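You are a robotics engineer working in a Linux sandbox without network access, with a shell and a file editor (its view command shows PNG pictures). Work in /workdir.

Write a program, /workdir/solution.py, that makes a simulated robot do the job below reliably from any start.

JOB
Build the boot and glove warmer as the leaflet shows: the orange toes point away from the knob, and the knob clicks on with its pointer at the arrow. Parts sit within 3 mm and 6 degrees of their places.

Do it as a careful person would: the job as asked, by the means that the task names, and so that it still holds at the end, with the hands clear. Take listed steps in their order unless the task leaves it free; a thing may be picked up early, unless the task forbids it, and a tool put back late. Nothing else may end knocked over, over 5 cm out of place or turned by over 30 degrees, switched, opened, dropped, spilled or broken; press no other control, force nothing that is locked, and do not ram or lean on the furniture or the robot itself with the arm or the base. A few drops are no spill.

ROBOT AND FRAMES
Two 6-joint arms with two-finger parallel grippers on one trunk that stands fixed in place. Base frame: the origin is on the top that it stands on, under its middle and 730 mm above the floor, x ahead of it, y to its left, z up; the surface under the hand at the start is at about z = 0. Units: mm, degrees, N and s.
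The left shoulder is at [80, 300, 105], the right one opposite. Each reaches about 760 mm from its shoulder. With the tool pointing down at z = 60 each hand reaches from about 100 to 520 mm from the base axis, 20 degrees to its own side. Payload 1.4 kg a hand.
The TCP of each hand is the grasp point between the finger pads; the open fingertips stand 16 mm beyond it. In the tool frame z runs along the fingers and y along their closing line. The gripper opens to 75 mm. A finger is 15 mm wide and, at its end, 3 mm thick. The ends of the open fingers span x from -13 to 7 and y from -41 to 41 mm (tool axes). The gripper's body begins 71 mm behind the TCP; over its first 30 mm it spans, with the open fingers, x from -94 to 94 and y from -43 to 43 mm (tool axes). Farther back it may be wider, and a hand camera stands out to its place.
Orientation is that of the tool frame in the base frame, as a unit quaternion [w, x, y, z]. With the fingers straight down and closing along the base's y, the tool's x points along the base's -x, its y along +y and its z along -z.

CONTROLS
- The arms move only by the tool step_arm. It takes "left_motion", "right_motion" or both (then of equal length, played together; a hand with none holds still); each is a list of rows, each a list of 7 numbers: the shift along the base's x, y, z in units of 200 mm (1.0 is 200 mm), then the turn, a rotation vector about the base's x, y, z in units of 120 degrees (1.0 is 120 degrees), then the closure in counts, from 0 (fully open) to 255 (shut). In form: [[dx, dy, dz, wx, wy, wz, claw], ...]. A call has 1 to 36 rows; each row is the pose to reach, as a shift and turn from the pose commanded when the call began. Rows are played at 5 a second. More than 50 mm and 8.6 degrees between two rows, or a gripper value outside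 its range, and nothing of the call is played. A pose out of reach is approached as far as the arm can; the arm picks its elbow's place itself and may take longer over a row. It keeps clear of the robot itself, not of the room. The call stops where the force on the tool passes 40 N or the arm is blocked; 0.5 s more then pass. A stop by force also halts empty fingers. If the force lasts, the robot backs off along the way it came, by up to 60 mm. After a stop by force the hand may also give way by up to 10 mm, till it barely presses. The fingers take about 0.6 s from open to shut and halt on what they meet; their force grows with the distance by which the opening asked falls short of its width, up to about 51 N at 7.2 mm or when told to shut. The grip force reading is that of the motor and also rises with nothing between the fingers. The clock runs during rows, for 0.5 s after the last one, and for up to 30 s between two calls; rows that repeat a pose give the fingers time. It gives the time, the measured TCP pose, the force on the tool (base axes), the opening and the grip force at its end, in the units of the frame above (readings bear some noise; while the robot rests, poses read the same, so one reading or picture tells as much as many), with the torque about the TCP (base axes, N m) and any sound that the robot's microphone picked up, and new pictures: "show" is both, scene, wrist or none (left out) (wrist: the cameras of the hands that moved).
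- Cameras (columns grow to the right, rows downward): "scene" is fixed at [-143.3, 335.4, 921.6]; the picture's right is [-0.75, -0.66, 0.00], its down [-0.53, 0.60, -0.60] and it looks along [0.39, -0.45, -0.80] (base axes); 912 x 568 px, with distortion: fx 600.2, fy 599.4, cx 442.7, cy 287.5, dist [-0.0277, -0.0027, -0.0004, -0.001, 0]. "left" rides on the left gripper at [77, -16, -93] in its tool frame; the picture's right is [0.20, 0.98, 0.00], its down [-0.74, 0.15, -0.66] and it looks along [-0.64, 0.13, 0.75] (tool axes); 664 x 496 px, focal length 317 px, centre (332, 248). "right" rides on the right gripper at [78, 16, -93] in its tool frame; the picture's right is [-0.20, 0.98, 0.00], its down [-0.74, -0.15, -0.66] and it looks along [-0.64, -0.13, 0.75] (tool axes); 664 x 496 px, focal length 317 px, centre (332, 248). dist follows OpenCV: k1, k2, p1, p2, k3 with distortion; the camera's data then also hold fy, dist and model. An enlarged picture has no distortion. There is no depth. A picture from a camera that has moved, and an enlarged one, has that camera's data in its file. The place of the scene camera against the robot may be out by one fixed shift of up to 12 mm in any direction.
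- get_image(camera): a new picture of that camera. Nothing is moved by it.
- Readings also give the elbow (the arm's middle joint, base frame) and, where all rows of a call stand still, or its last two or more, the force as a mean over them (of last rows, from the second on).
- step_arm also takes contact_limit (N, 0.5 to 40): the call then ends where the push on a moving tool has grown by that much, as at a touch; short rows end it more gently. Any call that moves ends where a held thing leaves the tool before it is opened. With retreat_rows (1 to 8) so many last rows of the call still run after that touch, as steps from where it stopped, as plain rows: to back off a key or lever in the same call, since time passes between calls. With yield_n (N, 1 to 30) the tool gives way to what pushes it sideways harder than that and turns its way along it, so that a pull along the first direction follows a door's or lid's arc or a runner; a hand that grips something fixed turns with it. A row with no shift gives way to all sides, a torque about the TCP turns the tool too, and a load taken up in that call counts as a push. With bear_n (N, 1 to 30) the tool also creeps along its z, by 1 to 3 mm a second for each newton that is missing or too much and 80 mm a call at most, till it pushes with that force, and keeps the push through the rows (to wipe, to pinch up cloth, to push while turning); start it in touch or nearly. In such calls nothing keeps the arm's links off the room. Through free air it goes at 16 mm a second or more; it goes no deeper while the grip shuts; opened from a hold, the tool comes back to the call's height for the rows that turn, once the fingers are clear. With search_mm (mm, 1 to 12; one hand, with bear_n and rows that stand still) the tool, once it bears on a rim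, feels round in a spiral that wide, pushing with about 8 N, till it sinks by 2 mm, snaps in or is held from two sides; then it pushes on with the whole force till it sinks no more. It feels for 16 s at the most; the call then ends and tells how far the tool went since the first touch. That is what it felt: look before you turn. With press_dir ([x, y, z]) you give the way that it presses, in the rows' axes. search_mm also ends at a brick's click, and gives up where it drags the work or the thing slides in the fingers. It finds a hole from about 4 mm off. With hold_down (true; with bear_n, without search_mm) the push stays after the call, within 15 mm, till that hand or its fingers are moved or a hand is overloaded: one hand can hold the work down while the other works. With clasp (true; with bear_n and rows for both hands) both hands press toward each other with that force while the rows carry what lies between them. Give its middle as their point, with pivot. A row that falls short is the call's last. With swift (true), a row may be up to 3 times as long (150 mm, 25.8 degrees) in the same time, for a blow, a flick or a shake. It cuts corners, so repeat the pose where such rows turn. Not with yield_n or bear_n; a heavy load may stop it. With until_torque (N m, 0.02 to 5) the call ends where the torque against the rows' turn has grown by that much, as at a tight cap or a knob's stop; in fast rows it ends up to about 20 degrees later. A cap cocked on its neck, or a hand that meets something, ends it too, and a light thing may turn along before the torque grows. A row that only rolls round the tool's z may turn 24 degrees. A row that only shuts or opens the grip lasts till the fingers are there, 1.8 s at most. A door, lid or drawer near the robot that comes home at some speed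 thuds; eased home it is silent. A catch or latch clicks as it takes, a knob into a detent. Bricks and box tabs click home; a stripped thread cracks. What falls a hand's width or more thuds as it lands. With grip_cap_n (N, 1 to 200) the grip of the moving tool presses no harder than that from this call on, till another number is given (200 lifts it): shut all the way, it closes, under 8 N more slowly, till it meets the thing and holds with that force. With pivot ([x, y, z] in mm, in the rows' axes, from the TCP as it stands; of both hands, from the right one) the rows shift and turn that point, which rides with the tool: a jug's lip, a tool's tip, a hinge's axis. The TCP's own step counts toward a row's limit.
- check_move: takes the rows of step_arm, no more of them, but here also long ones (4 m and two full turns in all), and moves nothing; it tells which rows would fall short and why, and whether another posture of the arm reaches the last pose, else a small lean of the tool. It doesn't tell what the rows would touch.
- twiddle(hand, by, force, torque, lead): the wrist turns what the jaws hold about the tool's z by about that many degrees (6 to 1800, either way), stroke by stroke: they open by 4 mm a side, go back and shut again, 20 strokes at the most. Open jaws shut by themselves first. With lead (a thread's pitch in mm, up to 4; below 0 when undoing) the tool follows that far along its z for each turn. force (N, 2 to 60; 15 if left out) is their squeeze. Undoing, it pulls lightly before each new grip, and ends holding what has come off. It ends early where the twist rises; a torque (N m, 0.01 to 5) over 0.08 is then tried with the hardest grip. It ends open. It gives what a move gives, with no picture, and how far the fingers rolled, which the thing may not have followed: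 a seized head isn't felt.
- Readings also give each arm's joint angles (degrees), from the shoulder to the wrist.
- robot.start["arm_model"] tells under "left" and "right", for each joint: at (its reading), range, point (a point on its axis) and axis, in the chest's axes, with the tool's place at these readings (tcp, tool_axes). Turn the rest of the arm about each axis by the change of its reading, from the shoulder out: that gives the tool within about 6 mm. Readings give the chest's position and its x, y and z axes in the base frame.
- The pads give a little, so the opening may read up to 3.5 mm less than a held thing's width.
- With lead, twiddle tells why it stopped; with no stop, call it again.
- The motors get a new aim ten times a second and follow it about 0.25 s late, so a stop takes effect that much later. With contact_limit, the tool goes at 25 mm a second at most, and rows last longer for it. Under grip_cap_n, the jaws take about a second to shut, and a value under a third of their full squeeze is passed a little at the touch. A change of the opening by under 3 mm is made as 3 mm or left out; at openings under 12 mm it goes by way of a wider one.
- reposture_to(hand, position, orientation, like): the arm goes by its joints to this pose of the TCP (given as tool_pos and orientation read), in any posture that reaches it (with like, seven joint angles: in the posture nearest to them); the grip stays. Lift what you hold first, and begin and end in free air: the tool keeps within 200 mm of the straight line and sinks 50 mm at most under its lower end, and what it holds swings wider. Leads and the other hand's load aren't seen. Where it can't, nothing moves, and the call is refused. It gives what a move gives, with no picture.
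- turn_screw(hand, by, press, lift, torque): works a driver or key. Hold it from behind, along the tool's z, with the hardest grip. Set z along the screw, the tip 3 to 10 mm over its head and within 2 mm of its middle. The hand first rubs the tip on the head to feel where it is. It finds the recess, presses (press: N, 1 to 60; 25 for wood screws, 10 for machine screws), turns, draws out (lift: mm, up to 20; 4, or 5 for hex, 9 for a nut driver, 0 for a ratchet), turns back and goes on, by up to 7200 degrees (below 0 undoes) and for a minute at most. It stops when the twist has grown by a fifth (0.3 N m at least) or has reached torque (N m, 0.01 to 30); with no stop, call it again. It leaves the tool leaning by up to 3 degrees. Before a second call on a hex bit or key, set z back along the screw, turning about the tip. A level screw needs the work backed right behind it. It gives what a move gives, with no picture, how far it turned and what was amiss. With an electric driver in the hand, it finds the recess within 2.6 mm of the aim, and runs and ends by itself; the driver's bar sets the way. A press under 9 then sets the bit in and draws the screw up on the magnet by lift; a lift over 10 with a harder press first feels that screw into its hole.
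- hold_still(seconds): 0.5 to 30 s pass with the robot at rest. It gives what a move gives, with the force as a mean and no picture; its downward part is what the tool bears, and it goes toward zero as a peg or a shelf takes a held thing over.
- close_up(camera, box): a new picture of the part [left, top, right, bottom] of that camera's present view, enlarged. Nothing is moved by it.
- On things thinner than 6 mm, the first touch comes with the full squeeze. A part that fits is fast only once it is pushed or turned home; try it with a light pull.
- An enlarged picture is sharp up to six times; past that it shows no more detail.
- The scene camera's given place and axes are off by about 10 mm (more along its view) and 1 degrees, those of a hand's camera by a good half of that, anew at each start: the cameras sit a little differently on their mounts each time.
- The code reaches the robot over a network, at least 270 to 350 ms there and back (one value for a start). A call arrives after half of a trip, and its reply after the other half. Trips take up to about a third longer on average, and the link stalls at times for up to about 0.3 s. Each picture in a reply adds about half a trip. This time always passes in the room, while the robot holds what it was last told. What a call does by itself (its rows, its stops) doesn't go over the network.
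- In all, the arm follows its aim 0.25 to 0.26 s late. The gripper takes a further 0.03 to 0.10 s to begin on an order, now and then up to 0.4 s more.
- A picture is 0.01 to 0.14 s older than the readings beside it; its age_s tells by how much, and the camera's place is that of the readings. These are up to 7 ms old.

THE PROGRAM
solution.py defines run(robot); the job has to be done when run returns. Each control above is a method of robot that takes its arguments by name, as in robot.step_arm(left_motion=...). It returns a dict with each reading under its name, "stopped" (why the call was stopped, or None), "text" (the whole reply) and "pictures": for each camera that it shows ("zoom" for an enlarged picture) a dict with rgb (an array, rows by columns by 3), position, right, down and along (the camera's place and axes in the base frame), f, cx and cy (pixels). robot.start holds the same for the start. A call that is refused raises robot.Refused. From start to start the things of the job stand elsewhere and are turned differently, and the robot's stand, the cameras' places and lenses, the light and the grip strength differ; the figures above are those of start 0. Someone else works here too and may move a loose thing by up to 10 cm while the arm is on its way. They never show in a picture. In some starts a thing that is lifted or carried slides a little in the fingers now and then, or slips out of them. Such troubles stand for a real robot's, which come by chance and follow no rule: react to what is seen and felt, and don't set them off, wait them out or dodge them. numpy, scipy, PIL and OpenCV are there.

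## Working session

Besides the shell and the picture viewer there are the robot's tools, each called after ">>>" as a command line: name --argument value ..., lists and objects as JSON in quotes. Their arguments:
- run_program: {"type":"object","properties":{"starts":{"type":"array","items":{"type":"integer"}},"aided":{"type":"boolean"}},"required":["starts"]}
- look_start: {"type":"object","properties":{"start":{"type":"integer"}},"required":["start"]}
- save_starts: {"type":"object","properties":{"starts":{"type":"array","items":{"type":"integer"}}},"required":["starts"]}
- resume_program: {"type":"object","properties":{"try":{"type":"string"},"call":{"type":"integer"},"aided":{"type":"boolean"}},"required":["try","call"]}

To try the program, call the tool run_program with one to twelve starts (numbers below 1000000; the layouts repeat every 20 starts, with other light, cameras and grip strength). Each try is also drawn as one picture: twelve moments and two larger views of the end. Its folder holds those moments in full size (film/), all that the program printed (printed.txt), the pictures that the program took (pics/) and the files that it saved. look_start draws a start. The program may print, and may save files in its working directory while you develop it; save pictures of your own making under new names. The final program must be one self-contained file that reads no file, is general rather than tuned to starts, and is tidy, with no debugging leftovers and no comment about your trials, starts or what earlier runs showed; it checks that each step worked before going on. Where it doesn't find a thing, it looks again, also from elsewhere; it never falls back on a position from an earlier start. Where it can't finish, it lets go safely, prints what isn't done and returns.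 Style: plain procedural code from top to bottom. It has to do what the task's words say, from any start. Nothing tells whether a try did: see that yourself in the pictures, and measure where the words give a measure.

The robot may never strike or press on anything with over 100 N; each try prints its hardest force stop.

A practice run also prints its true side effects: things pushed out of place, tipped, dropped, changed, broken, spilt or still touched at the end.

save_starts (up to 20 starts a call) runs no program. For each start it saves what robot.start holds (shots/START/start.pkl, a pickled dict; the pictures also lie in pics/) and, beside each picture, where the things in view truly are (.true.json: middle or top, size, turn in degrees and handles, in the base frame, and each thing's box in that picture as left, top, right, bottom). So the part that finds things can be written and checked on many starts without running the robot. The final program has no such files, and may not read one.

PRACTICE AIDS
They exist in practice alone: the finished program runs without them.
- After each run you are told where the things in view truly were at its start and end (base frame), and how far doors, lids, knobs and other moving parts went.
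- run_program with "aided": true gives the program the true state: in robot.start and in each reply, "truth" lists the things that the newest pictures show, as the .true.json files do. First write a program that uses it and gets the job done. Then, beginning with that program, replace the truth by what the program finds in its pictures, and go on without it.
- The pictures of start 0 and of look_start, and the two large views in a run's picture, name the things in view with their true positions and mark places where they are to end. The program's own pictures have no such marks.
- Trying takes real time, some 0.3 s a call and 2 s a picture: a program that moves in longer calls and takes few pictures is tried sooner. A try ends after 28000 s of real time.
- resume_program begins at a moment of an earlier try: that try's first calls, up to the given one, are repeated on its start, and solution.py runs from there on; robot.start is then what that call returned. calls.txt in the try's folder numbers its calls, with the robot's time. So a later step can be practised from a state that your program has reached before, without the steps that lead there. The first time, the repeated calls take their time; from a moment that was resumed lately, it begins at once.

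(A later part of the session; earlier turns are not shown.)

```bash
cd /workdir && cat src/b_models.py && cat src/c_vision.py
```

```text
# ---------------------------------------------------------------- shapes of the parts
# A shape is a list of convex pieces and a table of marks: edges drawn on its faces. A row of that
# table holds a point, the edge's direction, the face's normal and the edge's sign: 1 if the mark
# is darker than its surroundings, -1 if it is lighter.

def directions(around, levels):
    return np.array([[np.cos(up) * np.cos(a), np.cos(up) * np.sin(a), np.sin(up)]
                     for up in np.linspace(-np.pi / 2, np.pi / 2, levels + 2)[1:-1]
                     for a in np.arange(around) * 2 * np.pi / around] + [[0, 0, 1], [0, 0, -1]])


FACETS = directions(16, 7)


def piece(points):
    points = np.asarray(points, float)
    centre = (points.min(0) + points.max(0)) / 2
    return SimpleNamespace(points=points, reach=(points @ FACETS.T).max(0), centre=centre,
                           radius=np.linalg.norm(points - centre, axis=1).max())


def turned(profile, x=0.0, y=0.0):
    """Convex solid of revolution from (radius, height) pairs."""
    angles = np.arange(64) * np.pi / 32
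    return piece(np.vstack([np.c_[x + r * np.cos(angles), y + r * np.sin(angles), np.full(64, z)]
                            for r, z in profile]))


def rounded(corners, radius):
    """Convex hull of equal balls."""
    return piece((np.array(corners, float)[:, None] + radius * FACETS).reshape(-1, 3))


def block(low, high, radius=0.0):
    corners = [(x, y, z) for x in (low[0] + radius, high[0] - radius)
               for y in (low[1] + radius, high[1] - radius) for z in (low[2] + radius, high[2] - radius)]
    return rounded(corners, radius) if radius else piece(corners)


def mark(corners, sign, spacing=3.0):
    """Edges of a flat polygon whose corners run anticlockwise, seen from outside."""
    corners = np.array(corners, float)
    normal = np.cross(corners[1] - corners[0], corners[2] - corners[1])
    rows = []
    for a, b in zip(corners, np.roll(corners, -1, 0)):
        length = np.linalg.norm(b - a)
        count = max(1, int(length / spacing))
        for k in range(count):
            rows.append([*(a + (b - a) * (k + 1) / (count + 1)), *(b - a) / length,
                         *normal / np.linalg.norm(normal), sign])
    return np.array(rows)


def bar(x0, x1, half_width, z, sign, turn=0.0, origin=(0, 0, 0)):
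    corners = [(x0, -half_width, z), (x1, -half_width, z), (x1, half_width, z), (x0, half_width, z)]
    return mark(apply(shift(*origin) @ rot_z(turn), corners), sign)


def grille(x, y, z, spokes):
    """The eight openings in a spigot; without the spokes if their heading isn't known."""
    rows = []
    for k in range(8):
        for angle in (15, 30):
            T = shift(x, y, z) @ rot_z(45 * k + angle)
            rows.append([*apply(T, (13.3, 0, 0)), *T[:3, 1], 0, 0, 1, 1])
        T = shift(x, y, z) @ rot_z(45 * k)
        for r in (6.5, 11.0) if spokes else ():
            rows += [[*apply(T, (r, 1.15 * s, 0)), *T[:3, 0] * s, 0, 0, 1, 1] for s in (1, -1)]
    return np.array(rows)


def spigot(z, x=0.0, y=0.0):
    return turned([(17, z), (17, z + 16), (15.2, z + 18)], x, y)


def shape(pieces, marks=(), **facts):
    points = np.vstack([p.points for p in pieces])
    return SimpleNamespace(pieces=pieces, marks=np.vstack([np.zeros((0, 10)), *marks]),
                           low=points.min(0), high=points.max(0), **facts)


def tube_shape(length, colour):
    body = turned([(20.4, 0), (21, 0.6), (21, length - 0.6), (20.4, length)])
    return shape([body, spigot(length)], [grille(0, 0, length + 18, False)], colours=[colour], round=True)


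def boot_shape():
    outline = [(-17, 24), (18, 24), (48, 44), (48, 52), (-17, 52)]
    body = rounded([(x, y, z) for x, z in outline for y in (-17, 17)], 4)
    vents = [bar(x - 1.5, x + 1.5, 13, 56, 1) for x in (2, 10, 18, 26, 34)]
    return shape([turned([(20.4, 0), (21, 0.6), (21, 20)]), body], vents, colours=['orange'], round=False)


def filter_shape():
    mesh = [mark([(6 * s, -30 * s, 5), (6 * s, 30 * s, 5), (6 * s, 30 * s, 41), (6 * s, -30 * s, 41)], 1)
            for s in (1, -1)]
    return shape([block((-6, -35, 0), (6, 35, 46), 1), block((-6, -15, 45), (6, 15, 62), 1.5)], mesh,
                 colours=['pale', 'black', 'brown'], round=False)


FRONT_SEATS = [(-36.0, 97.0), (-36.0, -97.0)]
REAR_SEATS = [(41.6, 55.0), (41.6, -55.0)]
SLOT_X, SHAFT_X, DECK, REST_FLOOR = -4.2, -44.8, 60.0, 5.0


def base_shape():
    seats = FRONT_SEATS + REAR_SEATS
    marks = [grille(x, y, DECK + 18, True) for x, y in seats]
    marks += [bar(18, 22.1, 0.85, DECK, -1, 30 * k, (SHAFT_X, 0, 0)) for k in range(-4, 5)]
    marks.append(mark([(SHAFT_X - 15.5, 0, DECK), (SHAFT_X - 24, 4.2, DECK), (SHAFT_X - 24, -4.2, DECK)], -1, 2.5))
    marks.append(bar(SLOT_X - 6.35, SLOT_X + 6.35, 35.35, DECK, 1))
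    pieces = [block((-75, -130, 0), (75, 130, DECK), 6)] + [spigot(DECK, x, y) for x, y in seats]
    return shape(pieces, marks, colours=['blue'], round=False)


SHAPES = {
    'base': base_shape(),
    'filter': filter_shape(),
    'rest': shape([block((-22, -44, 0), (22, 44, 18), 1)], colours=['brown'], round=False),
    'knob': shape([turned([(15, 0), (15, 8), (14.2, 17), (13.5, 18)])], [bar(0.5, 13.5, 1.3, 18, 1)],
                  colours=['pale'], round=False),
    'short tube': tube_shape(70, 'black'),
    'long tube': tube_shape(100, 'pale'),
    'glove nozzle': shape([turned([(20.4, 0), (21, 0.6), (21, 28), (18.5, 44), (14, 59), (12.5, 62.5), (10, 64)])],
                          colours=['yellow'], round=True),
    'boot nozzle': boot_shape(),
}

# A finger's outer front edge and inner back edge as (x, distance from the pad, z) in the tool frame.
FINGER_FRONT = [(6.9, 2.6, 15.6), (6.8, 5, 3.1), (6.9, 7.4, -11.1), (7.2, 10.4, -19.2), (7.1, 16.7, -33.9), (7.1, 19.6, -41)]
FINGER_BACK = [(6.2, 0.1, 15.5), (-3.9, 0.1, 15.4), (-15.4, 0.1, 3), (-20.6, 0.4, -2.8), (-42.4, 1.8, -27)]
FINGER_PIECES = [
    [(7, 0, 16), (7, 3, 16), (-4, 0, 16), (-4, 3, 16), (7, 0, -11), (7, 7.5, -11), (-28, 0, -11), (-28, 6, -11)],
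    [(7, 0, -11), (7, 7.5, -11), (-28, 0, -11), (-28, 6, -11), (9, 0, -41), (9, 20, -41), (-56, 0, -41), (-56, 15, -41)],
    [(9, 0, -41), (9, 20, -41), (-56, 0, -41), (-56, 15, -41), (14, 0, -66), (14, 22, -66), (-78, 0, -66), (-78, 22, -66)]]


def hand_shape(opening):
    pieces = [piece([(x, s * (opening / 2 + y), z) for x, y, z in corners])
              for corners in FINGER_PIECES for s in (1, -1)]
    return shape(pieces + [block((-94, -58, -100), (10, 58, -62))], colours=['black', 'pale', 'blue'])


def finger_edges(opening):
    """Outline of the fingers as the hand's own camera sees it: points, directions and signs."""
    rows = []
    for s in (1, -1):
        line = np.array([(x, s * (opening / 2 + y), z) for x, y, z in FINGER_FRONT[::-1] + FINGER_BACK])[::s]
        for a, b in zip(line, line[1:]):
            length = np.linalg.norm(b - a)
            count = max(1, int(length / 1.5))
            rows += [[*(a + (b - a) * (k + 0.5) / count), *(b - a) / length, 1] for k in range(count)]
    return np.array(rows)


def rod(a, b, radius):
    return piece((np.array([a, b], float)[:, None] + radius * directions(8, 3)).reshape(-1, 3))


POLE = ((-5.0, 0.0, 90.0), (-130.0, 0.0, 560.0))
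STAND = shape([turned([(48, 0), (48, 45), (35, 110)]), rod(*POLE, 28)]
              + [turned([(45, 0), (45, 70)], 60, y) for y in (300, -300)]
              + [block((22, y - 102, 0), (98, y + 102, 8)) for y in (300, -300)], colours=['black', 'pale', 'blue'])


def arm_shape(f, with_hand):
    """Generous shape of an arm with the link frames f."""
    pieces = [rod(f[0][:3, 3] - (0, 0, 30), f[1][:3, 3], 48), rod(f[1][:3, 3], f[2][:3, 3], 42)]
    if with_hand:
        pieces += [rod(f[2][:3, 3], f[3][:3, 3], 55), rod(f[3][:3, 3], apply(f[6], (-44, 0, -90)), 75),
                   rod(*apply(f[6], [(-20, 0, -20), (-44, 0, -80)]), 65),
                   rod(*apply(f[6], [(77, 0, -93), (0, 0, -105)]), 35)]
    return shape(pieces, colours=['black', 'pale', 'blue'])


# ---------------------------------------------------------------- fitting shapes to pictures
# A body is a pair of a shape and its pose. Edges are rows of a point, a direction and a sign
# (0 for an outline, which may be lighter or darker than what lies behind it).

def make_view(picture, reply, hand):
    """A hand camera's picture with the readings that go with it."""
    image = cv2.GaussianBlur(picture['rgb'].astype(np.float32), (0, 0), 0.7)
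    return SimpleNamespace(image=image, f=picture['f'], centre=np.array([picture['cx'], picture['cy']]) - 0.5,
                           size=np.array(image.shape[1::-1]), slopes={}, hand=hand, q=read_joints(reply, hand),
                           other_q=read_joints(reply, OTHER[hand]), opening=reply[hand + '_grip_width'])


def project(view, points):
    return points[..., :2] / np.maximum(points[..., 2:], 5) * view.f + view.centre


def in_picture(view, pixels, border=4):
    return np.all((pixels > border) & (pixels < view.size - 1 - border), axis=-1)


def sample(image, pixels):
    pixels = np.clip(pixels, -9, 9999).astype(np.float32)
    return cv2.remap(image, pixels[..., 0], pixels[..., 1], cv2.INTER_LINEAR, borderMode=cv2.BORDER_REPLICATE)


def blocked(part, eye, points, margin):
    """Which points the convex piece, grown by the margin, hides from the eye."""
    rays = points - eye
    nearest = np.clip(rays @ (part.centre - eye) / np.sum(rays * rays, axis=1), 0, 1)
    near = np.linalg.norm(eye + nearest[:, None] * rays - part.centre, axis=1) < part.radius + margin + 1
    hidden = np.zeros(len(points), bool)
    if near.any():
        rate = rays[near] @ FACETS.T
        rate[rate == 0] = 1e-9
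        meet = (part.reach + margin - FACETS @ eye) / rate
        enter, leave = np.where(rate < 0, meet, 0).max(1), np.where(rate > 0, meet, 9).min(1)
        hidden[near] = (enter < leave) & (enter < 1)
    return hidden


def hidden_by(bodies, eye, points, margin, spare=None):
    hidden = np.zeros(len(points), bool)
    for number, (form, T) in enumerate(bodies):
        back = inverse(T)
        local_eye, local = apply(back, eye), apply(back, points)
        for index, part in enumerate(form.pieces):
            if (number, index) != spare:
                hidden |= blocked(part, local_eye, local, margin)
    return hidden


def outline(part, eye, step):
    """Edges along the outline of a convex piece, about `step` radians apart as the eye sees them."""
    ahead = -FACETS[np.argmax(FACETS @ eye - part.reach)]
    across = np.cross(ahead, (0.36, 0.48, 0.8))
    across /= np.linalg.norm(across)
    rays = part.points - eye
    flat = np.c_[rays @ across, rays @ np.cross(ahead, across)] / np.maximum(rays @ ahead, 1e-3)[:, None]
    corners = part.points[cv2.convexHull((flat * 100).astype(np.float32), clockwise=True, returnPoints=False)[:, 0]]
    sides = np.roll(corners, -1, 0) - corners
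    middles = corners + sides / 2 - eye
    spans = np.linalg.norm(np.cross(sides, middles), axis=1) / np.sum(middles * middles, axis=1)
    ends = np.cumsum(spans)
    places = np.arange(step / 2, ends[-1], step)
    k = np.searchsorted(ends, places)
    points = corners[k] + sides[k] * (1 - (ends[k] - places) / spans[k])[:, None]
    return np.c_[points, sides[k] / np.linalg.norm(sides[k], axis=1)[:, None], np.zeros(len(k))]


def visible_edges(view, T, bodies, screens):
    """Edges of the bodies that the view shows. T takes their common frame to the camera's, where the screens lie."""
    eye = inverse(T)[:3, 3]
    groups = []
    for number, (form, place) in enumerate(bodies):
        local_eye = apply(inverse(place), eye)
        step = np.clip(2.5 / np.linalg.norm(local_eye), 2.5 / view.f, 8 / view.f)
        sight = local_eye - form.marks[:, :3]
        facing = np.sum(sight * form.marks[:, 6:9], axis=1) > 0.3 * np.linalg.norm(sight, axis=1)
        lists = [(None, form.marks[facing][:, [0, 1, 2, 3, 4, 5, 9]])]
        lists += [((number, index), outline(part, local_eye, step)) for index, part in enumerate(form.pieces)]
        for own, edges in lists:
            edges = np.c_[apply(place, edges[:, :3]), edges[:, 3:6] @ place[:3, :3].T, edges[:, 6]]
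            seen = apply(T, edges[:, :3])
            edges = edges[(seen[:, 2] > 20) & in_picture(view, project(view, seen))]
            if len(edges) and own:
                beyond = eye + (edges[:, :3] - eye) * 2
                siblings = hidden_by([(form, place)], eye, beyond, 0.3, (0, own[1]))
                edges = edges[~siblings & ~hidden_by(bodies, eye, edges[:, :3], 0.3, own)]
            elif len(edges):
                others = bodies[:number] + bodies[number + 1:]
                edges = edges[~hidden_by(others, eye, edges[:, :3], 1.0) & ~hidden_by([(form, place)], eye, edges[:, :3], -1.0)]
            groups.append(edges)
    edges = np.vstack(groups)
    return edges[~hidden_by(screens, np.zeros(3), apply(T, edges[:, :3]), 2.0)] if len(edges) else edges


def edges_in_view(view, T, edges):
    """Points in the camera's frame, their pixels and the outward normals there."""
    points = apply(T, edges[:, :3])
    pixels = project(view, points)
    along = project(view, points + 0.1 * edges[:, 3:6] @ T[:3, :3].T) - pixels
    return points, pixels, np.c_[-along[:, 1], along[:, 0]] / (np.linalg.norm(along, axis=1)[:, None] + 1e-9)


def edge_jacobian(view, T, edges, points, normals):
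    """Pixels that each edge moves outward for a unit of each twist component."""
    pull = np.c_[normals, -np.sum(normals * points[:, :2], axis=1) / points[:, 2]] * view.f / points[:, 2:]
    pull = pull @ T[:3, :3]
    return np.c_[pull, np.radians(np.cross(edges[:, :3], pull))]


def find_edges(view, pixels, normals, signs, reach):
    """Offset along each normal of the likeliest step in the picture, and whether there is one."""
    offsets = np.arange(-reach - 1, reach + 1.01, 0.5)
    line = pixels[:, None] + offsets[:, None] * normals[:, None]
    aside = normals[:, None, ::-1] * (0.8, -0.8)
    profile = (sample(view.image, line + aside) + sample(view.image, line - aside)) / 2
    change = profile[:, 2:] - profile[:, :-2]
    strength = np.where(signs[:, None] == 0, np.sqrt(np.mean(change ** 2, axis=2)), change.mean(2) * signs[:, None])
    offsets = offsets[2:-2]
    before, here, after = strength[:, :-2], strength[:, 1:-1], strength[:, 2:]
    peaks = (here >= before) & (here > after) & (here > 1.2 + 0.012 * profile[:, 2:-2].mean(2))
    best = np.argmax(np.where(peaks, here * np.exp(-(offsets / reach) ** 2), -1), axis=1)
    pick = np.arange(len(best)), best
    bend = np.minimum(before[pick] - 2 * here[pick] + after[pick], -1e-6)
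    return offsets[best] + np.clip(0.25 * (before[pick] - after[pick]) / bend, -0.3, 0.3), peaks[pick]


def slope_field(view, blur):
    """Saturated gradients of brightness and of hue."""
    if blur not in view.slopes:
        logs = np.log(view.image + 12)
        layers = []
        for layer in (logs.mean(2), logs[..., 0] - logs[..., 2]):
            layer = cv2.GaussianBlur(layer, (0, 0), blur)
            slope = np.dstack([cv2.Sobel(layer, -1, 1, 0), cv2.Sobel(layer, -1, 0, 1)]) * blur
            layers.append(slope / (np.linalg.norm(slope, axis=2, keepdims=True) + 0.45))
        view.slopes[blur] = np.dstack(layers)
    return view.slopes[blur]


def rough_fit(view, T, edges, spread):
    """Twist, within the covariance `spread`, that lays the edges best on steps in the picture."""
    edges = edges[::1 + len(edges) // 180]
    points, pixels, normals = edges_in_view(view, T, edges)
    J = edge_jacobian(view, T, edges, points, normals)
    root = np.linalg.cholesky(spread + 1e-9 * np.eye(6))
    random = np.random.default_rng(0)
    mean, scatter = np.zeros(6), 1.3 * np.eye(6)
    for _ in range(7):
        wobble = np.sqrt(np.mean(np.sum((J @ root @ scatter) ** 2, axis=1)))
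        if wobble < 0.8:
            break
        draws = mean + random.normal(size=(700, 6)) @ scatter.T
        twists = draws @ root.T
        turns = Rotation.from_rotvec(twists[:, 3:], degrees=True).as_matrix()
        moved = apply(T, edges[:, :3] @ turns.transpose(0, 2, 1) + twists[:, None, :3])
        slope = sample(slope_field(view, 4 if wobble > 12 else 2 if wobble > 4 else 1), project(view, moved))
        light, hue = np.sum(slope[..., :2] * normals, axis=2), np.sum(slope[..., 2:] * normals, axis=2)
        score = np.where(edges[:, 6] == 0, np.maximum(abs(light), abs(hue)), light * edges[:, 6]).mean(1)
        best = draws[np.argsort(0.004 * np.sum(draws ** 2, axis=1) - score)[:20]]
        mean = (best[:3].mean(0) + best.mean(0)) / 2
        scatter = np.linalg.cholesky(0.9 * (best - mean).T @ (best - mean) / len(best) + 0.08 * scatter @ scatter.T)
    return root @ mean


def fit_pose(view, guess, spread, edges_at):
    """Refine a pose in the camera's frame, given the covariance of its twist and a function that lists its edges.

    The result has the pose, the share of the edges that were found and the picture's information about the twist.
    """
    result = SimpleNamespace(pose=guess, share=0.0, count=0)
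    edges = edges_at(guess)
    if len(edges) < 12:
        return result
    stiffness = np.linalg.inv(spread + 1e-9 * np.eye(6))
    T = guess @ from_twist(rough_fit(view, guess, edges, spread))
    for number, reach in enumerate((5, 4, 3, 3, 2, 2, 2)):
        if number in (0, 3):
            edges = edges_at(T)
            if len(edges) < 12:
                return result
        points, pixels, normals = edges_in_view(view, T, edges)
        offsets, found = find_edges(view, pixels, normals, edges[:, 6], reach)
        J = edge_jacobian(view, T, edges, points, normals)
        noise = (0.8 ** 2 + (0.3 * view.f / points[:, 2]) ** 2) * max(1, len(edges) / 150)
        tolerance = np.hypot(0.35 * reach, 0.2 * view.f / points[:, 2])
        astray, step = to_twist(inverse(guess) @ T), np.zeros(6)
        for _ in range(5):
            weights = found / noise / (1 + ((offsets - J @ step) / tolerance / 1.5) ** 2) ** 2
            information, pull = J.T @ (J * weights[:, None]), J.T @ (weights * offsets)
            step = np.linalg.solve(information + stiffness, pull - stiffness @ astray)
        T = T @ from_twist(step)
    good = found & (abs(offsets - J @ step) < 1.2 * tolerance)
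    return SimpleNamespace(pose=T, share=good.mean(), count=good.sum(), edges=edges, good=good,
                           information=information, pull=pull - information @ step,
                           spread=np.linalg.inv(information + stiffness))


# ---------------------------------------------------------------- keeping track of things
# A thing has a kind, a slot in the state, a stance (its pose at the origin with heading 0) and a
# list of the bodies that are attached to it.

def extras_of(kind, stance):
    return [(SHAPES['rest'], inverse(stance))] if kind == 'filter' and stance[2, 3] == REST_FLOOR else []


def add_thing(job, kind, x, y, turn, stance, doubt):
    size = len(job.state)
    job.state = np.r_[job.state, x, y, turn]
    job.spread = block_diag(job.spread, np.diag(np.square(doubt)))
    return SimpleNamespace(kind=kind, slot=slice(size, size + 3), stance=stance, extras=extras_of(kind, stance),
                           unsure=False, failures=0)


def placed(T, bodies):
    return [(form, T @ place) for form, place in bodies]


def own_bodies(thing):
    return [(SHAPES[thing.kind], np.eye(4))] + thing.extras


def table_bodies(job, but=None):
    return [body for thing in job.things if thing is not but
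            for body in placed(thing_pose(job.state, thing), own_bodies(thing))]


def robot_bodies(job, view):
    """The robot's own bodies that may stand in the view."""
    other = OTHER[view.hand]
    return [(hand_shape(view.opening), true_tool(job.state, view.hand, view.q)), (STAND, np.eye(4)),
            (arm_shape(true_links(job.state, view.hand, view.q), False), np.eye(4)),
            (arm_shape(true_links(job.state, other, view.other_q), True), np.eye(4))]


def held_bodies(job, view):
    if job.held is None:
        return []
    return [(SHAPES[job.held.kind], true_tool(job.state, view.hand, view.q) @ job.held.pose)]


def view_camera(job, view):
    return true_camera(job.state, view.hand, view.q)


def sensitivity(model, state, used):
    """Change of the model's pose, as a twist, with each of the used entries of the state."""
    A = np.zeros((6, len(state)))
    A[:, used] = to_twist(inverse(model(state)) @ model(state + 0.01 * np.eye(len(state))[used])).T / 0.01
    return A


def measure(job, view, model, used, edges_at, doubt=None):
    """Fit what the model places in the camera's frame, within the state's uncertainty or the given doubt.

    The model takes the state followed by the play in the joints, and depends on the used entries.
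    """
    start = np.r_[job.state, np.zeros(6)]
    A = sensitivity(model, start, used)
    spread = A @ block_diag(job.spread, np.diag(JOINT_PLAY ** 2)) @ A.T + np.diag([0.1] * 3 + [0.02] * 3)
    fit = fit_pose(view, model(start), spread if doubt is None else np.diag(np.square(doubt)), edges_at)
    fit.model, fit.used = model, used
    return fit


def absorb(job, view, fit):
    """Correct the state by a fit, unless the two contradict each other."""
    size = len(job.state)
    start = state = np.r_[job.state, np.zeros(6)]
    stiffness = np.linalg.inv(block_diag(job.spread, np.diag(JOINT_PLAY ** 2)))
    for _ in range(2):
        A = sensitivity(fit.model, state, fit.used)
        miss = to_twist(inverse(fit.pose) @ fit.model(state))
        total = stiffness + A.T @ fit.information @ A
        state = state + np.linalg.solve(total, A.T @ (fit.pull - fit.information @ miss) - stiffness @ (state - start))
    miss = to_twist(inverse(fit.pose) @ fit.model(state))
    if (state - start) @ stiffness @ (state - start) + miss @ fit.information @ miss > 50:
        return False
    job.state, job.spread = state[:size], np.linalg.inv(total)[:size, :size]
    view.q = view.q + state[size:]
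    return True


def calibrate_on_fingers(job, view):
    edges = finger_edges(view.opening)
    fit = measure(job, view, lambda state: inverse(true_mount(state, view.hand)),
                  np.r_[ARM_STATE[view.hand]][24:], lambda T: edges)
    return fit.share > 0.85 and absorb(job, view, fit)


def measure_thing(job, view, thing, doubt=None):
    def model(state):
        return inverse(true_camera(state, view.hand, view.q + state[..., -6:])) @ thing_pose(state, thing)

    others = robot_bodies(job, view) + table_bodies(job, thing) + held_bodies(job, view)
    screens = placed(inverse(view_camera(job, view)), others)
    return measure(job, view, model, np.r_[ARM_STATE[view.hand], thing.slot, -6:0],
                   lambda T: visible_edges(view, T, own_bodies(thing), screens), doubt)
```

```bash
cd /workdir && cat src/d_detect.py && cat src/e_motion.py
```

```text
# ---------------------------------------------------------------- finding things by colour
# Maps are seen from above: rows run along x and columns along y.

CELL, MAP_CORNER, MAP_CELLS = 3.0, np.array([-180.0, -930.0]), (310, 620)
MAP_POINTS = np.dstack([*np.meshgrid(*(MAP_CORNER[k] + CELL * np.arange(MAP_CELLS[k]) for k in (0, 1)), indexing='ij'),
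                        np.zeros(MAP_CELLS)])
# Colours relative to the table's, from shade to highlight, as logarithms: brightness, red / green, green / blue.
PALETTE = {'table': [(-0.9, 0.08, 0.09), (-0.45, 0.05, 0.06), (-0.1, 0.01, 0.02), (0.15, -0.01, -0.03), (0.3, -0.03, -0.06)],
           'pale': [(-0.75, -0.05, -0.13), (-0.15, -0.05, -0.15), (0.45, -0.07, -0.2)],
           'black': [(-2.9, -0.04, -0.12), (-1.6, -0.03, -0.13), (-0.95, -0.06, -0.18)],
           'blue': [(-1.4, -0.22, -0.34), (-0.9, -0.24, -0.38), (-0.4, -0.23, -0.37), (-0.15, -0.2, -0.3)],
           'orange': [(-1.6, 0.74, 0.4), (-0.75, 0.72, 0.46), (-0.45, 0.57, 0.39), (-0.15, 0.42, 0.31), (0.1, 0.3, 0.18)],
           'yellow': [(-1.2, 0.24, 0.75), (-0.45, 0.15, 0.82), (-0.15, 0.06, 0.76), (0.2, 0.01, 0.5)],
           'brown': [(-1.8, 0.28, 0.25), (-0.45, 0.26, 0.19)],
           'red': [(-1.6, 1.2, -0.25), (-0.7, 1.1, -0.25), (-0.3, 0.8, -0.2), (0, 0.45, -0.17)],
           'navy': [(-2.2, -0.4, -0.6), (-0.7, -0.5, -0.7)]}
NEEDED = {'base': 1, 'filter': 1, 'knob': 1, 'short tube': 4, 'glove nozzle': 2, 'long tube': 2, 'boot nozzle': 2}


def from_above(view, camera, image, height):
    """The picture as it falls on a level plane, with zeros where the view doesn't reach."""
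    points = apply(inverse(camera), MAP_POINTS + (0, 0, height))
    pixels = project(view, points)
    return sample(image, pixels) * (in_picture(view, pixels, 1) & (points[..., 2] > 20)).reshape(
        MAP_CELLS + (1,) * (image.ndim - 2))


def shades(rgb):
    """Brightness and two hues, all as logarithms."""
    logs = np.log(rgb + 14)
    return np.stack([logs.mean(-1) / 2, logs[..., 0] - logs[..., 1], logs[..., 1] - logs[..., 2]], axis=-1)


def table_colour(job, views):
    """The commonest light, warm colour in front of the robot, as it would be without overexposure."""
    pixels = []
    for view in views:
        camera = view_camera(job, view)
        image = view.image * (silhouette(view, placed(inverse(camera), robot_bodies(job, view))) == 0)[..., None]
        pixels.append(from_above(view, camera, image, 0)[60:190:2, 110:510:2].reshape(-1, 3))
    pixels = np.vstack(pixels)
    hues = shades(pixels)[:, 1:]
    pixels = pixels[(pixels.mean(1) > 60) & (abs(hues[:, 0] - 0.1) < 0.2) & (abs(hues[:, 1] - 0.25) < 0.2)]
    if len(pixels) < 500:
        raise Trouble('the table is not to be seen')
    red, green, blue = np.log(pixels + 4).T
    yellowness = np.median((green - blue)[green <= max(np.log(254), np.percentile(green, 30))])
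    alike = abs(green - blue - yellowness - 0.02) < 0.06
    redness = np.median((red - green)[alike & (red <= max(np.log(254), np.percentile(red[alike], 3)))])
    return np.exp(np.median(blue[alike]) + np.array([yellowness + redness, yellowness, 0])) - 4


def colour_chart(table):
    """For a grid of 64 x 64 x 64 colours, how well each one suits each line of the palette."""
    grid = shades(np.stack(np.meshgrid(*[np.arange(2, 256, 4, dtype=np.float32)] * 3, indexing='ij'), axis=-1))
    distances = []
    for line in map(np.array, PALETTE.values()):
        light = np.arange(line[0, 0], line[-1, 0] + 0.01, 0.08)
        red, green = np.interp(light, line[:, 0], line[:, 1]), np.interp(light, line[:, 0], line[:, 2])
        logs = light[:, None] + np.c_[2 * red + green, green - red, -red - 2 * green] / 3
        samples = shades(np.clip((table + 4) * np.exp(logs) - 4, 0, 255)).astype(np.float32)
        distances.append(np.min([np.linalg.norm(grid - colour, axis=-1) for colour in samples], axis=0))
    weights = np.exp(-np.array(distances) / 0.035)
    return dict(zip(PALETTE, weights / (weights.sum(0) + np.exp(-0.28 / 0.035))))


def colour_masks(view, chart):
    red, green, blue = np.moveaxis(np.clip(view.image / 4, 0, 63).astype(int), -1, 0)
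    return {colour: suits[red, green, blue].astype(np.float32) for colour, suits in chart.items()}


def fill(canvas, pixels):
    corners = cv2.convexHull((np.clip(pixels, -5000, 5000) * 16).astype(np.int32))
    cv2.fillConvexPoly(canvas, corners, 1, cv2.LINE_8, 4)


def silhouette(view, bodies):
    """Mask of the pixels covered by bodies that are given in the camera's frame."""
    canvas = np.zeros(view.image.shape[:2], np.uint8)
    for form, T in bodies:
        for part in form.pieces:
            points = apply(T, part.points)
            if points[:, 2].max() > 20:
                fill(canvas, project(view, points[points[:, 2] > -20]))
    return canvas


def evidence_for(job, view, colours):
    """1 where the view shows these colours unexplained, -1 where it shows table, 0 where it can't tell."""
    bodies = robot_bodies(job, view) + held_bodies(job, view)
    bodies += [body for thing in job.things if not thing.unsure
               for body in placed(thing_pose(job.state, thing), own_bodies(thing))]
    alike = [body for body in bodies if set(body[0].colours) & set(colours)]
    explained = cv2.dilate(silhouette(view, placed(inverse(view_camera(job, view)), alike)), np.ones((5, 5)))
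    return sum(view.masks[colour] for colour in colours) * (explained == 0) - view.masks['table']


def match_shadow(evidence, height, eye, points, play):
    """Slide the outline of some clouds of points over a map of evidence. Returns the best score and the shift to it."""
    cells = [((eye + (cloud - eye) * ((eye[2] - height) / (eye[2] - cloud[:, 2:])))[:, :2] - MAP_CORNER) / CELL
             for cloud in points]
    low, high = np.vstack(cells).min(0).astype(int) - 5, np.vstack(cells).max(0).astype(int) + 6
    if np.any(low < play) or np.any(high + play > MAP_CELLS):
        return 0, np.zeros(2)
    inside = np.zeros(high - low, np.float32)
    for cloud in cells:
        fill(inside, (cloud - low)[:, ::-1])
    ring = cv2.dilate(inside, np.ones((7, 7))) - inside
    window = evidence[low[0] - play:high[0] + play, low[1] - play:high[1] + play]
    filled, around = (cv2.matchTemplate(window, mask / mask.sum(), cv2.TM_CCORR) for mask in (inside, ring))
    scores = np.maximum(filled, 0) ** 0.7 * np.maximum(-around, 0) ** 0.3
    return scores.max(), (np.array(np.unravel_index(scores.argmax(), scores.shape)) - play) * CELL


def candidates(job, view, kind):
    """Places where the colours suggest a thing of this kind, as (score, kind, x, y, heading, stance)."""
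    evidence = evidence_for(job, view, SHAPES[kind].colours)
    camera, found = view_camera(job, view), []
    eye = camera[:3, 3]
    size, play, least = (40, 20, 0.35) if kind == 'base' else (7, 8, 0.5)
    for stance, headings in stances(job, kind):
        clouds = [apply(stance @ T, part.points[::1 + len(part.points) // 200])
                  for form, T in [(SHAPES[kind], np.eye(4))] + extras_of(kind, stance) for part in form.pieces]
        middle = (np.vstack(clouds).min(0) + np.vstack(clouds).max(0)) / 2
        if eye[2] < 2 * middle[2] + 50:
            continue
        above = from_above(view, camera, evidence, middle[2])
        density = cv2.GaussianBlur(cv2.blur(np.maximum(above, 0), (size, size)), (0, 0), 1.5)
        density *= cv2.blur(np.minimum(above, 0), (size + 30, size + 30)) < -0.1
        density *= np.linalg.norm(MAP_POINTS[..., :2] - eye[:2], axis=2) < min(520, 2 * (eye[2] - middle[2]))
        density *= (MAP_POINTS[..., 0] > -90) & (MAP_POINTS[..., 0] < 620)
        for _ in range(60):
            row, column = np.unravel_index(density.argmax(), MAP_CELLS)
            if density[row, column] < 0.4:
                break
            cv2.circle(density, (int(column), int(row)), play + 2, 0, -1)
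            trials = []
            for turn in headings:
                T = shift(*MAP_POINTS[row, column]) @ rot_z(turn) @ shift(-middle[0], -middle[1], 0)
                score, move = match_shadow(above, middle[2], eye, [apply(T, cloud) for cloud in clouds], play)
                trials.append((score, turn, *(T[:2, 3] + move)))
                if score < least / 3:
                    break
            _, turn, x, y = max(trials)
            T = shift(x, y, 0) @ rot_z(turn)
            score, move = match_shadow(above, middle[2], eye, [apply(T, cloud) for cloud in clouds], play)
            if score > least:
                found.append((score, kind, x + move[0], y + move[1], turn, stance))
    return found


def stances(job, kind):
    """The ways in which a thing may rest on the table, each with the headings to be told apart."""
    around = np.arange(0, 360, 15)
    if kind == 'filter':
        return [(shift(0, 0, REST_FLOOR), around[:12])]
    return [(np.eye(4), {'base': around[:12], 'boot nozzle': around}.get(kind, [0]))]


def missing(job, kind):
    """How many things of this kind are yet to be found."""
    known = sum(thing.kind == kind and not thing.unsure for thing in job.things)
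    return NEEDED[kind] - known - job.done.count(kind) - (job.held is not None and job.held.kind == kind)


def confirm(job, view, kind, x, y, turn, stance):
    """Enter a candidate as a thing if its edges are in the picture."""
    state, spread, things = job.state, job.spread, job.things
    job.things = [thing for thing in things if not thing.unsure]
    trials = []
    for flip in (0, 180) if kind in ('base', 'boot nozzle') else (0,):
        centre = (SHAPES[kind].low + SHAPES[kind].high) / 2
        dx, dy, _ = apply(rot_z(turn) @ stance, centre) - apply(rot_z(turn + flip) @ stance, centre)
        thing = add_thing(job, kind, x + dx, y + dy, turn + flip, stance, (40, 40, 20))
        fit = measure_thing(job, view, thing, (8, 8, 8, 2, 2, 6))
        trials.append((fit, thing, job.state, job.spread))
        job.state, job.spread = state, spread
    fit, thing, job.state, job.spread = max(trials, key=lambda trial: trial[0].share)
    job.things = things
    if fit.share < 0.65 or fit.count < (150 if kind == 'base' else 25) or not absorb(job, view, fit):
        job.state, job.spread = state, spread
        return
    doubtful = [other for other in things if other.kind == kind and other.unsure]
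    if doubtful:
        old = min(doubtful, key=lambda other: np.linalg.norm((job.state[other.slot] - job.state[thing.slot])[:2]))
        old.slot, old.stance, old.unsure = thing.slot, stance, False
    else:
        job.things.append(thing)


def detect(job, view):
    """Look for the things that are still missing; kinds of like colour compete for each place."""
    wanted = {colour for kind in NEEDED if missing(job, kind) > 0 for colour in SHAPES[kind].colours}
    found = [option for kind in NEEDED if wanted & set(SHAPES[kind].colours) for option in candidates(job, view, kind)]
    for _, kind, x, y, turn, stance in sorted(found, key=lambda option: -option[0]):
        taken = [job.state[thing.slot][:2] for thing in job.things if not thing.unsure]
        if missing(job, kind) > 0 and all(np.hypot(x - other[0], y - other[1]) > 33 for other in taken):
            confirm(job, view, kind, x, y, turn, stance)


def track(job, view, thing):
    """Measure a known thing again. Returns whether it was seen in its place."""
    form, T = SHAPES[thing.kind], inverse(view_camera(job, view)) @ thing_pose(job.state, thing)
    own = silhouette(view, [(form, T)]) > 0
    if own.sum() < 150 or np.linalg.norm(T[:3, 3]) > 620:
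        return False
    fit = measure_thing(job, view, thing)
    others = robot_bodies(job, view) + table_bodies(job, thing) + held_bodies(job, view)
    others += placed(thing_pose(job.state, thing), thing.extras)
    clear = own & (silhouette(view, placed(inverse(view_camera(job, view)), others)) == 0)
    if clear.sum() < 100:
        return False
    coloured = sum(view.masks[colour][clear].mean() for colour in form.colours)
    if fit.share > 0.6 and fit.count > 20 and coloured > 0.35 and absorb(job, view, fit):
        thing.unsure = False
        return True
    corners = project(view, apply(T, form.pieces[0].points))
    if clear.sum() > 0.5 * own.sum() and in_picture(view, corners).mean() > 0.7:
        thing.unsure = True
        if view.masks['table'][clear].mean() > 0.7 and thing.kind != 'base':
            job.things.remove(thing)
    return False


def map_table(job, view):
    """Note where the view shows bare table."""
    camera = view_camera(job, view)
    bare = cv2.erode((view.masks['table'] > 0.25).astype(np.float32), np.ones((3, 3)))
    bare *= silhouette(view, placed(inverse(camera), robot_bodies(job, view)[:1])) == 0
    steep = np.linalg.norm(MAP_POINTS[..., :2] - camera[:2, 3], axis=2) < 2 * camera[2, 3]
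    job.bare |= steep & (cv2.blur(from_above(view, camera, bare, 0), (3, 3)) > 0.95)


def study(job, view):
    """Take in all that a view shows of the table. Returns the things that were seen."""
    view.masks = colour_masks(view, job.charts[view.hand])
    job.spread = job.spread + np.diag(([0.04 ** 2] * 6 + [0] * 24) * 2 + [0.1 ** 2] * (len(job.state) - 60))
    seen = [thing for thing in sorted(job.things, key=lambda thing: thing.kind != 'base')
            if thing.kind in NEEDED and track(job, view, thing)]
    detect(job, view)
    map_table(job, view)
    return seen


# ---------------------------------------------------------------- keeping clear
# The moving arm is covered by balls (x, y, z, radius); all but the fingers' include a safety margin.

FINGER_BALLS = [(1.5, 1.5, 10.5, 5.5), (1, 3, 0, 7), (-11, 2, -1, 6), (-1, 6, -18, 10), (-22, 4, -17, 9),
                (-3, 10, -40, 14), (-25, 9, -40, 14), (-46, 8, -42, 13)]
BODY_BALLS = [(x, y, -78, 23) for x in (-2, -40, -78) for y in (-42, 0, 42)] + [(-44, 0, z, 42) for z in (-115, -150)]
ARM_BALLS = [(1, (0, 0, z), 46) for z in (110, 160, 210, 264)] + [(2, (x, 0, 55), 44) for x in (20, 75, 130, 185)] + [
    (3, (0, 0, 0), 48), (4, (0, 0, 0), 48)]
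POSTS = shape([rod((60, y, 0), (60, y, 75), 62) for y in (300, -300)])
FOREIGN_HEIGHTS = (125, 200, 280)


def hand_balls(hand, opening):
    camera = [(77, 16 * SIDE[hand], -93, 24), (45, 10 * SIDE[hand], -102, 15)]
    fingers = [(x, s * (opening / 2 + y), z, r) for x, y, z, r in FINGER_BALLS for s in (1, -1)]
    return np.array(fingers + camera + BODY_BALLS)


def held_balls(held):
    """Balls that cover the part in the hand, in the tool's frame."""
    form = SHAPES[held.kind]
    radius = (form.high - form.low).min() / 2
    spans = [np.linspace(low + radius, high - radius, 1 + int((high - low - 2 * radius) / radius + 0.9))
             for low, high in zip(form.low, form.high)]
    centres = np.stack(np.meshgrid(*spans), axis=-1).reshape(-1, 3)
    return np.c_[apply(held.pose, centres), np.full(len(centres), 1.3 * radius)]


def foreign_map(job):
    """Cells taken by wide things that are no part of the job: where no table was seen and no part stands."""
    unknown = (~job.bare & (MAP_POINTS[..., 0] > 170)).astype(np.uint8)
    for form, T in table_bodies(job):
        for part in form.pieces:
            cells = (apply(T, part.points)[:, 1::-1] - MAP_CORNER[::-1]) / CELL
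            hull = cv2.convexHull(cells.astype(np.int32))
            cv2.fillConvexPoly(unknown, hull, 0)
            cv2.polylines(unknown, [hull], True, 0, 16)
    unknown = cv2.morphologyEx(unknown, cv2.MORPH_CLOSE, np.ones((5, 5)))
    return cv2.morphologyEx(unknown, cv2.MORPH_OPEN, np.ones((25, 25))) > 0


def surroundings(job, hand, but=None):
    """What this arm has to keep clear of. Foreign things are taken to be the taller the farther off they are."""
    bodies = table_bodies(job, but) + [(STAND, np.eye(4)), (POSTS, np.eye(4))]
    bodies += placed(thing_pose(job.state, but), but.extras) if but else []
    bodies.append((arm_shape(true_links(job.state, OTHER[hand], job.q[OTHER[hand]]), True), np.eye(4)))
    foreign = foreign_map(job)
    fields = [CELL * cv2.distanceTransform((~(foreign & (MAP_POINTS[..., 0] > start))).astype(np.uint8), cv2.DIST_L2, 5)
              for start in (0, 485, 530)]
    return SimpleNamespace(bodies=bodies, fields=fields)


def room_around(scene, points):
    """Distance from each point to the nearest obstacle, correct up to some 100 mm."""
    cells = np.clip(np.round((points[:, :2] - MAP_CORNER) / CELL).astype(int), 0, np.array(MAP_CELLS) - 1)
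    room = points[:, 2].copy()
    for field, height in zip(scene.fields, FOREIGN_HEIGHTS):
        room = np.minimum(room, np.hypot(field[cells[:, 0], cells[:, 1]], np.maximum(points[:, 2] - height, 0)))
    tree = cKDTree(points, balanced_tree=False, compact_nodes=False)
    for form, T in scene.bodies:
        for part in form.pieces:
            near = np.array(tree.query_ball_point(apply(T, part.centre), part.radius + 90), int)
            near = near[np.linalg.norm(points[near] - apply(T, part.centre), axis=1) - part.radius < room[near]]
            beyond = apply(inverse(T), points[near]).astype(np.float32) @ FACETS.T.astype(np.float32)
            room[near] = np.minimum(room[near], (beyond - part.reach.astype(np.float32)).max(1, initial=-99))
    return room


def clearances(job, hand, q, balls, scene):
    """Gap to the nearest obstacle for each row of joint readings and each ball of the hand and the arm."""
    links = true_links(job.state, hand, q)
    centres = apply(links[-1], balls[:, :3])
    along = np.clip(np.einsum('nbk,nk->nb', centres - links[1][:, None, :3, 3], links[1][:, :3, 2]), 0, UPPER_ARM)
    axis = links[1][:, None, :3, 3] + along[..., None] * links[1][:, None, :3, 2]
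    to_upper_arm = np.linalg.norm(centres - axis, axis=2) - 44
    centres = np.concatenate([centres] + [apply(links[link], [centre]) for link, centre, _ in ARM_BALLS], axis=1)
    room = room_around(scene, centres.reshape(-1, 3)).reshape(centres.shape[:2])
    room[:, :len(balls)] = np.minimum(room[:, :len(balls)], to_upper_arm)
    return room - np.r_[balls[:, 3], [radius for _, _, radius in ARM_BALLS]]


def stop_costs(job, hand, stops, balls, scene):
    """Cost of each series of tool poses, given along the first axis; infinite where one can't be taken."""
    q = joints_for(job.state, hand, stops)
    room = joint_room(q).min(0)
    costs = np.full(room.shape, np.inf)
    fine = room > 1.5
    if fine.any():
        gaps = clearances(job, hand, q[:, fine].reshape(-1, 6), balls, scene).reshape(len(stops), fine.sum(), -1).min(0)
        twisted = np.abs(q[0][fine][:, 4:] - (90, 0)) @ (0.012, 0.005)
        costs[fine] = np.where(gaps.min(1) > 0, 3 * np.exp(-gaps / 7).sum(1) + 4 * np.exp(-room[fine] / 5) + twisted, np.inf)
    return costs


def raised_joints(job, hand, q, rise):
    """The same hand position higher up, with the fingers leaning outward as far as that takes."""
    T = true_tool(job.state, hand, q)
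    outward = rot_z(SIDE[hand] * q[0])
    leaning = outward @ rot_y(-np.arange(0, 70, 5)) @ inverse(outward)
    options = joints_for(job.state, hand, shift(*T[:3, 3] + (0, 0, rise)) @ leaning @ shift(*-T[:3, 3]) @ T)
    return options[joint_room(options) > 2][:1]


def find_route(job, hand, goal):
    """Joint readings from the present ones to the goal, between which the arm can move evenly."""
    start, scene = job.q[hand], surroundings(job, hand)
    balls = hand_balls(hand, job.opening[hand])
    if job.held and job.held.hand == hand:
        balls = np.vstack([balls, held_balls(job.held)])
    nodes = [start, goal] + [q for end in (start, goal) for rise in (50, 120, 210) for q in raised_joints(job, hand, end, rise)]
    for share in (0, 0.5, 1):
        turn, *_, roll = start + share * (goal - start)
        nodes.append(np.array([turn, -15, 95, 60, 90, roll]))
    random = np.random.default_rng(0)
    for _ in range(3):
        points = np.array(nodes)
        first, second = np.triu_indices(len(points), 1)
        legs = points[first] + np.linspace(0, 1, 26)[:, None, None] * (points[second] - points[first])
        gaps = clearances(job, hand, legs.reshape(-1, 6), balls, scene).reshape(*legs.shape[:2], -1)
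        allowed = np.minimum(gaps[[0, -1], 0].min(0) - 2, 4)
        tools = true_tool(job.state, hand, legs)
        lengths = np.sum(np.tensordot((1, 3), gap(tools[1:], tools[:-1]), 1), axis=0)
        graph = np.zeros((len(points), len(points)))
        graph[first, second] = (40 + lengths) * (1 + 25 * np.exp(-gaps.min(2) / 12).mean(0)) * np.all(gaps > allowed, axis=(0, 2))
        previous = dijkstra(graph, False, 1, return_predecessors=True)[1]
        if previous[0] >= 0:
            route = [0]
            while route[-1] != 1:
                route.append(previous[route[-1]])
            return points[route]
        guesses = points[random.integers(len(points), size=60)] + random.normal(size=(60, 6)) * (15, 15, 15, 20, 20, 30)
        guesses = guesses[joint_room(guesses) > 2]
        nodes += list(guesses[np.argsort(-clearances(job, hand, guesses, balls, scene).min(1))[:8]])
    raise Trouble(f'the {hand} arm has no clear way')


# ---------------------------------------------------------------- moving and looking

PARKED = np.array([-90.0, -15, 95, 60, 90, 0])


def note_reply(job, reply):
    job.reply = reply
    job.q = {hand: read_joints(reply, hand) for hand in SIDE}
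    return reply


def play_rows(job, hand, poses, **options):
    """One call that takes the tool's pose reading through these poses."""
    now = tool_pose(hand, job.q[hand])
    shifts = (poses[:, :3, 3] - now[:3, 3]) / 200
    turns = Rotation.from_matrix(poses[:, :3, :3] @ now[:3, :3].T).as_rotvec(degrees=True) / 120
    closure = 255 if job.gripping[hand] else round(255 * (1 - job.opening[hand] / 75))
    rows = np.c_[shifts, turns, np.full(len(poses), closure)].tolist()
    return note_reply(job, job.robot.step_arm(**{hand + '_motion': rows}, **options))


def stay(job, hand, rows, **options):
    return play_rows(job, hand, np.array([tool_pose(hand, job.q[hand])] * rows), **options)


def follow(job, hand, route):
    """Move evenly in the joints from each set of readings to the next."""
    job.play[hand] = np.zeros(6)
    for goal in route:
        fine = tool_pose(hand, np.linspace(job.q[hand], goal, 41))
        distance, angle = gap(fine[1:], fine[:-1])
        steps = int(40 * max(distance.max() / 40, angle.max() / 7.5)) + 1
        poses = tool_pose(hand, np.linspace(job.q[hand], goal, steps + 1)[1:])
        for chunk in np.array_split(poses, 1 + (steps - 1) // 22):
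            if play_rows(job, hand, chunk)['stopped'] or gap(tool_pose(hand, job.q[hand]), chunk[-1])[0] > 25:
                raise Trouble(f'the {hand} arm was held up on its way')


def travel(job, hand, goal):
    """Go to these joint readings by a clear way, with the other arm parked."""
    for arm, q in ((OTHER[hand], PARKED), (hand, goal)):
        if abs(job.q[arm] - q).max() > (8 if arm != hand else 0.3):
            follow(job, arm, find_route(job, arm, q)[1:])


def hand_pose(job, hand):
    return true_tool(job.state, hand, job.q[hand] + job.play[hand])


def slide(job, hand, T, step=20, **options):
    """Move the tool in a straight line to the true pose T, by so many mm a row."""
    q = joints_for(job.state, hand, T) - job.play[hand]
    if joint_room(q) < -1.5:
        raise Trouble(f'a pose is out of the {hand} arm\'s reach')
    now = tool_pose(hand, job.q[hand])
    twist = to_twist(inverse(now) @ tool_pose(hand, q))
    steps = min(36, 1 + int(max(np.linalg.norm(twist[:3]) / step, np.linalg.norm(twist[3:]) / 5)))
    return play_rows(job, hand, now @ from_twist(np.linspace(0, 1, steps + 1)[1:, None] * twist), **options)


def settle(job, hand, T, within, point=(0, 0, 0)):
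    """Correct the tool's pose until this point of it is so near its place."""
    for _ in range(5):
        now = hand_pose(job, hand)
        if np.linalg.norm((apply(now, point) - apply(T, point)) * (1, 1, 0.5)) < within and gap(now, T)[1] < 0.5 + within:
            return
        slide(job, hand, T)


def set_opening(job, hand, opening):
    job.opening[hand], job.gripping[hand] = opening, False
    stay(job, hand, 3)


def take_view(job, hand):
    return make_view(stay(job, hand, 1, show='wrist')['pictures'][hand], job.reply, hand)


def look(job, hand):
    """Take a picture with this hand and study it."""
    view = take_view(job, hand)
    if job.held and job.held.hand == hand:
        measure_held(job, view)
    view.seen = study(job, view)
    job.play[hand] = view.q - job.q[hand]
    return view
```

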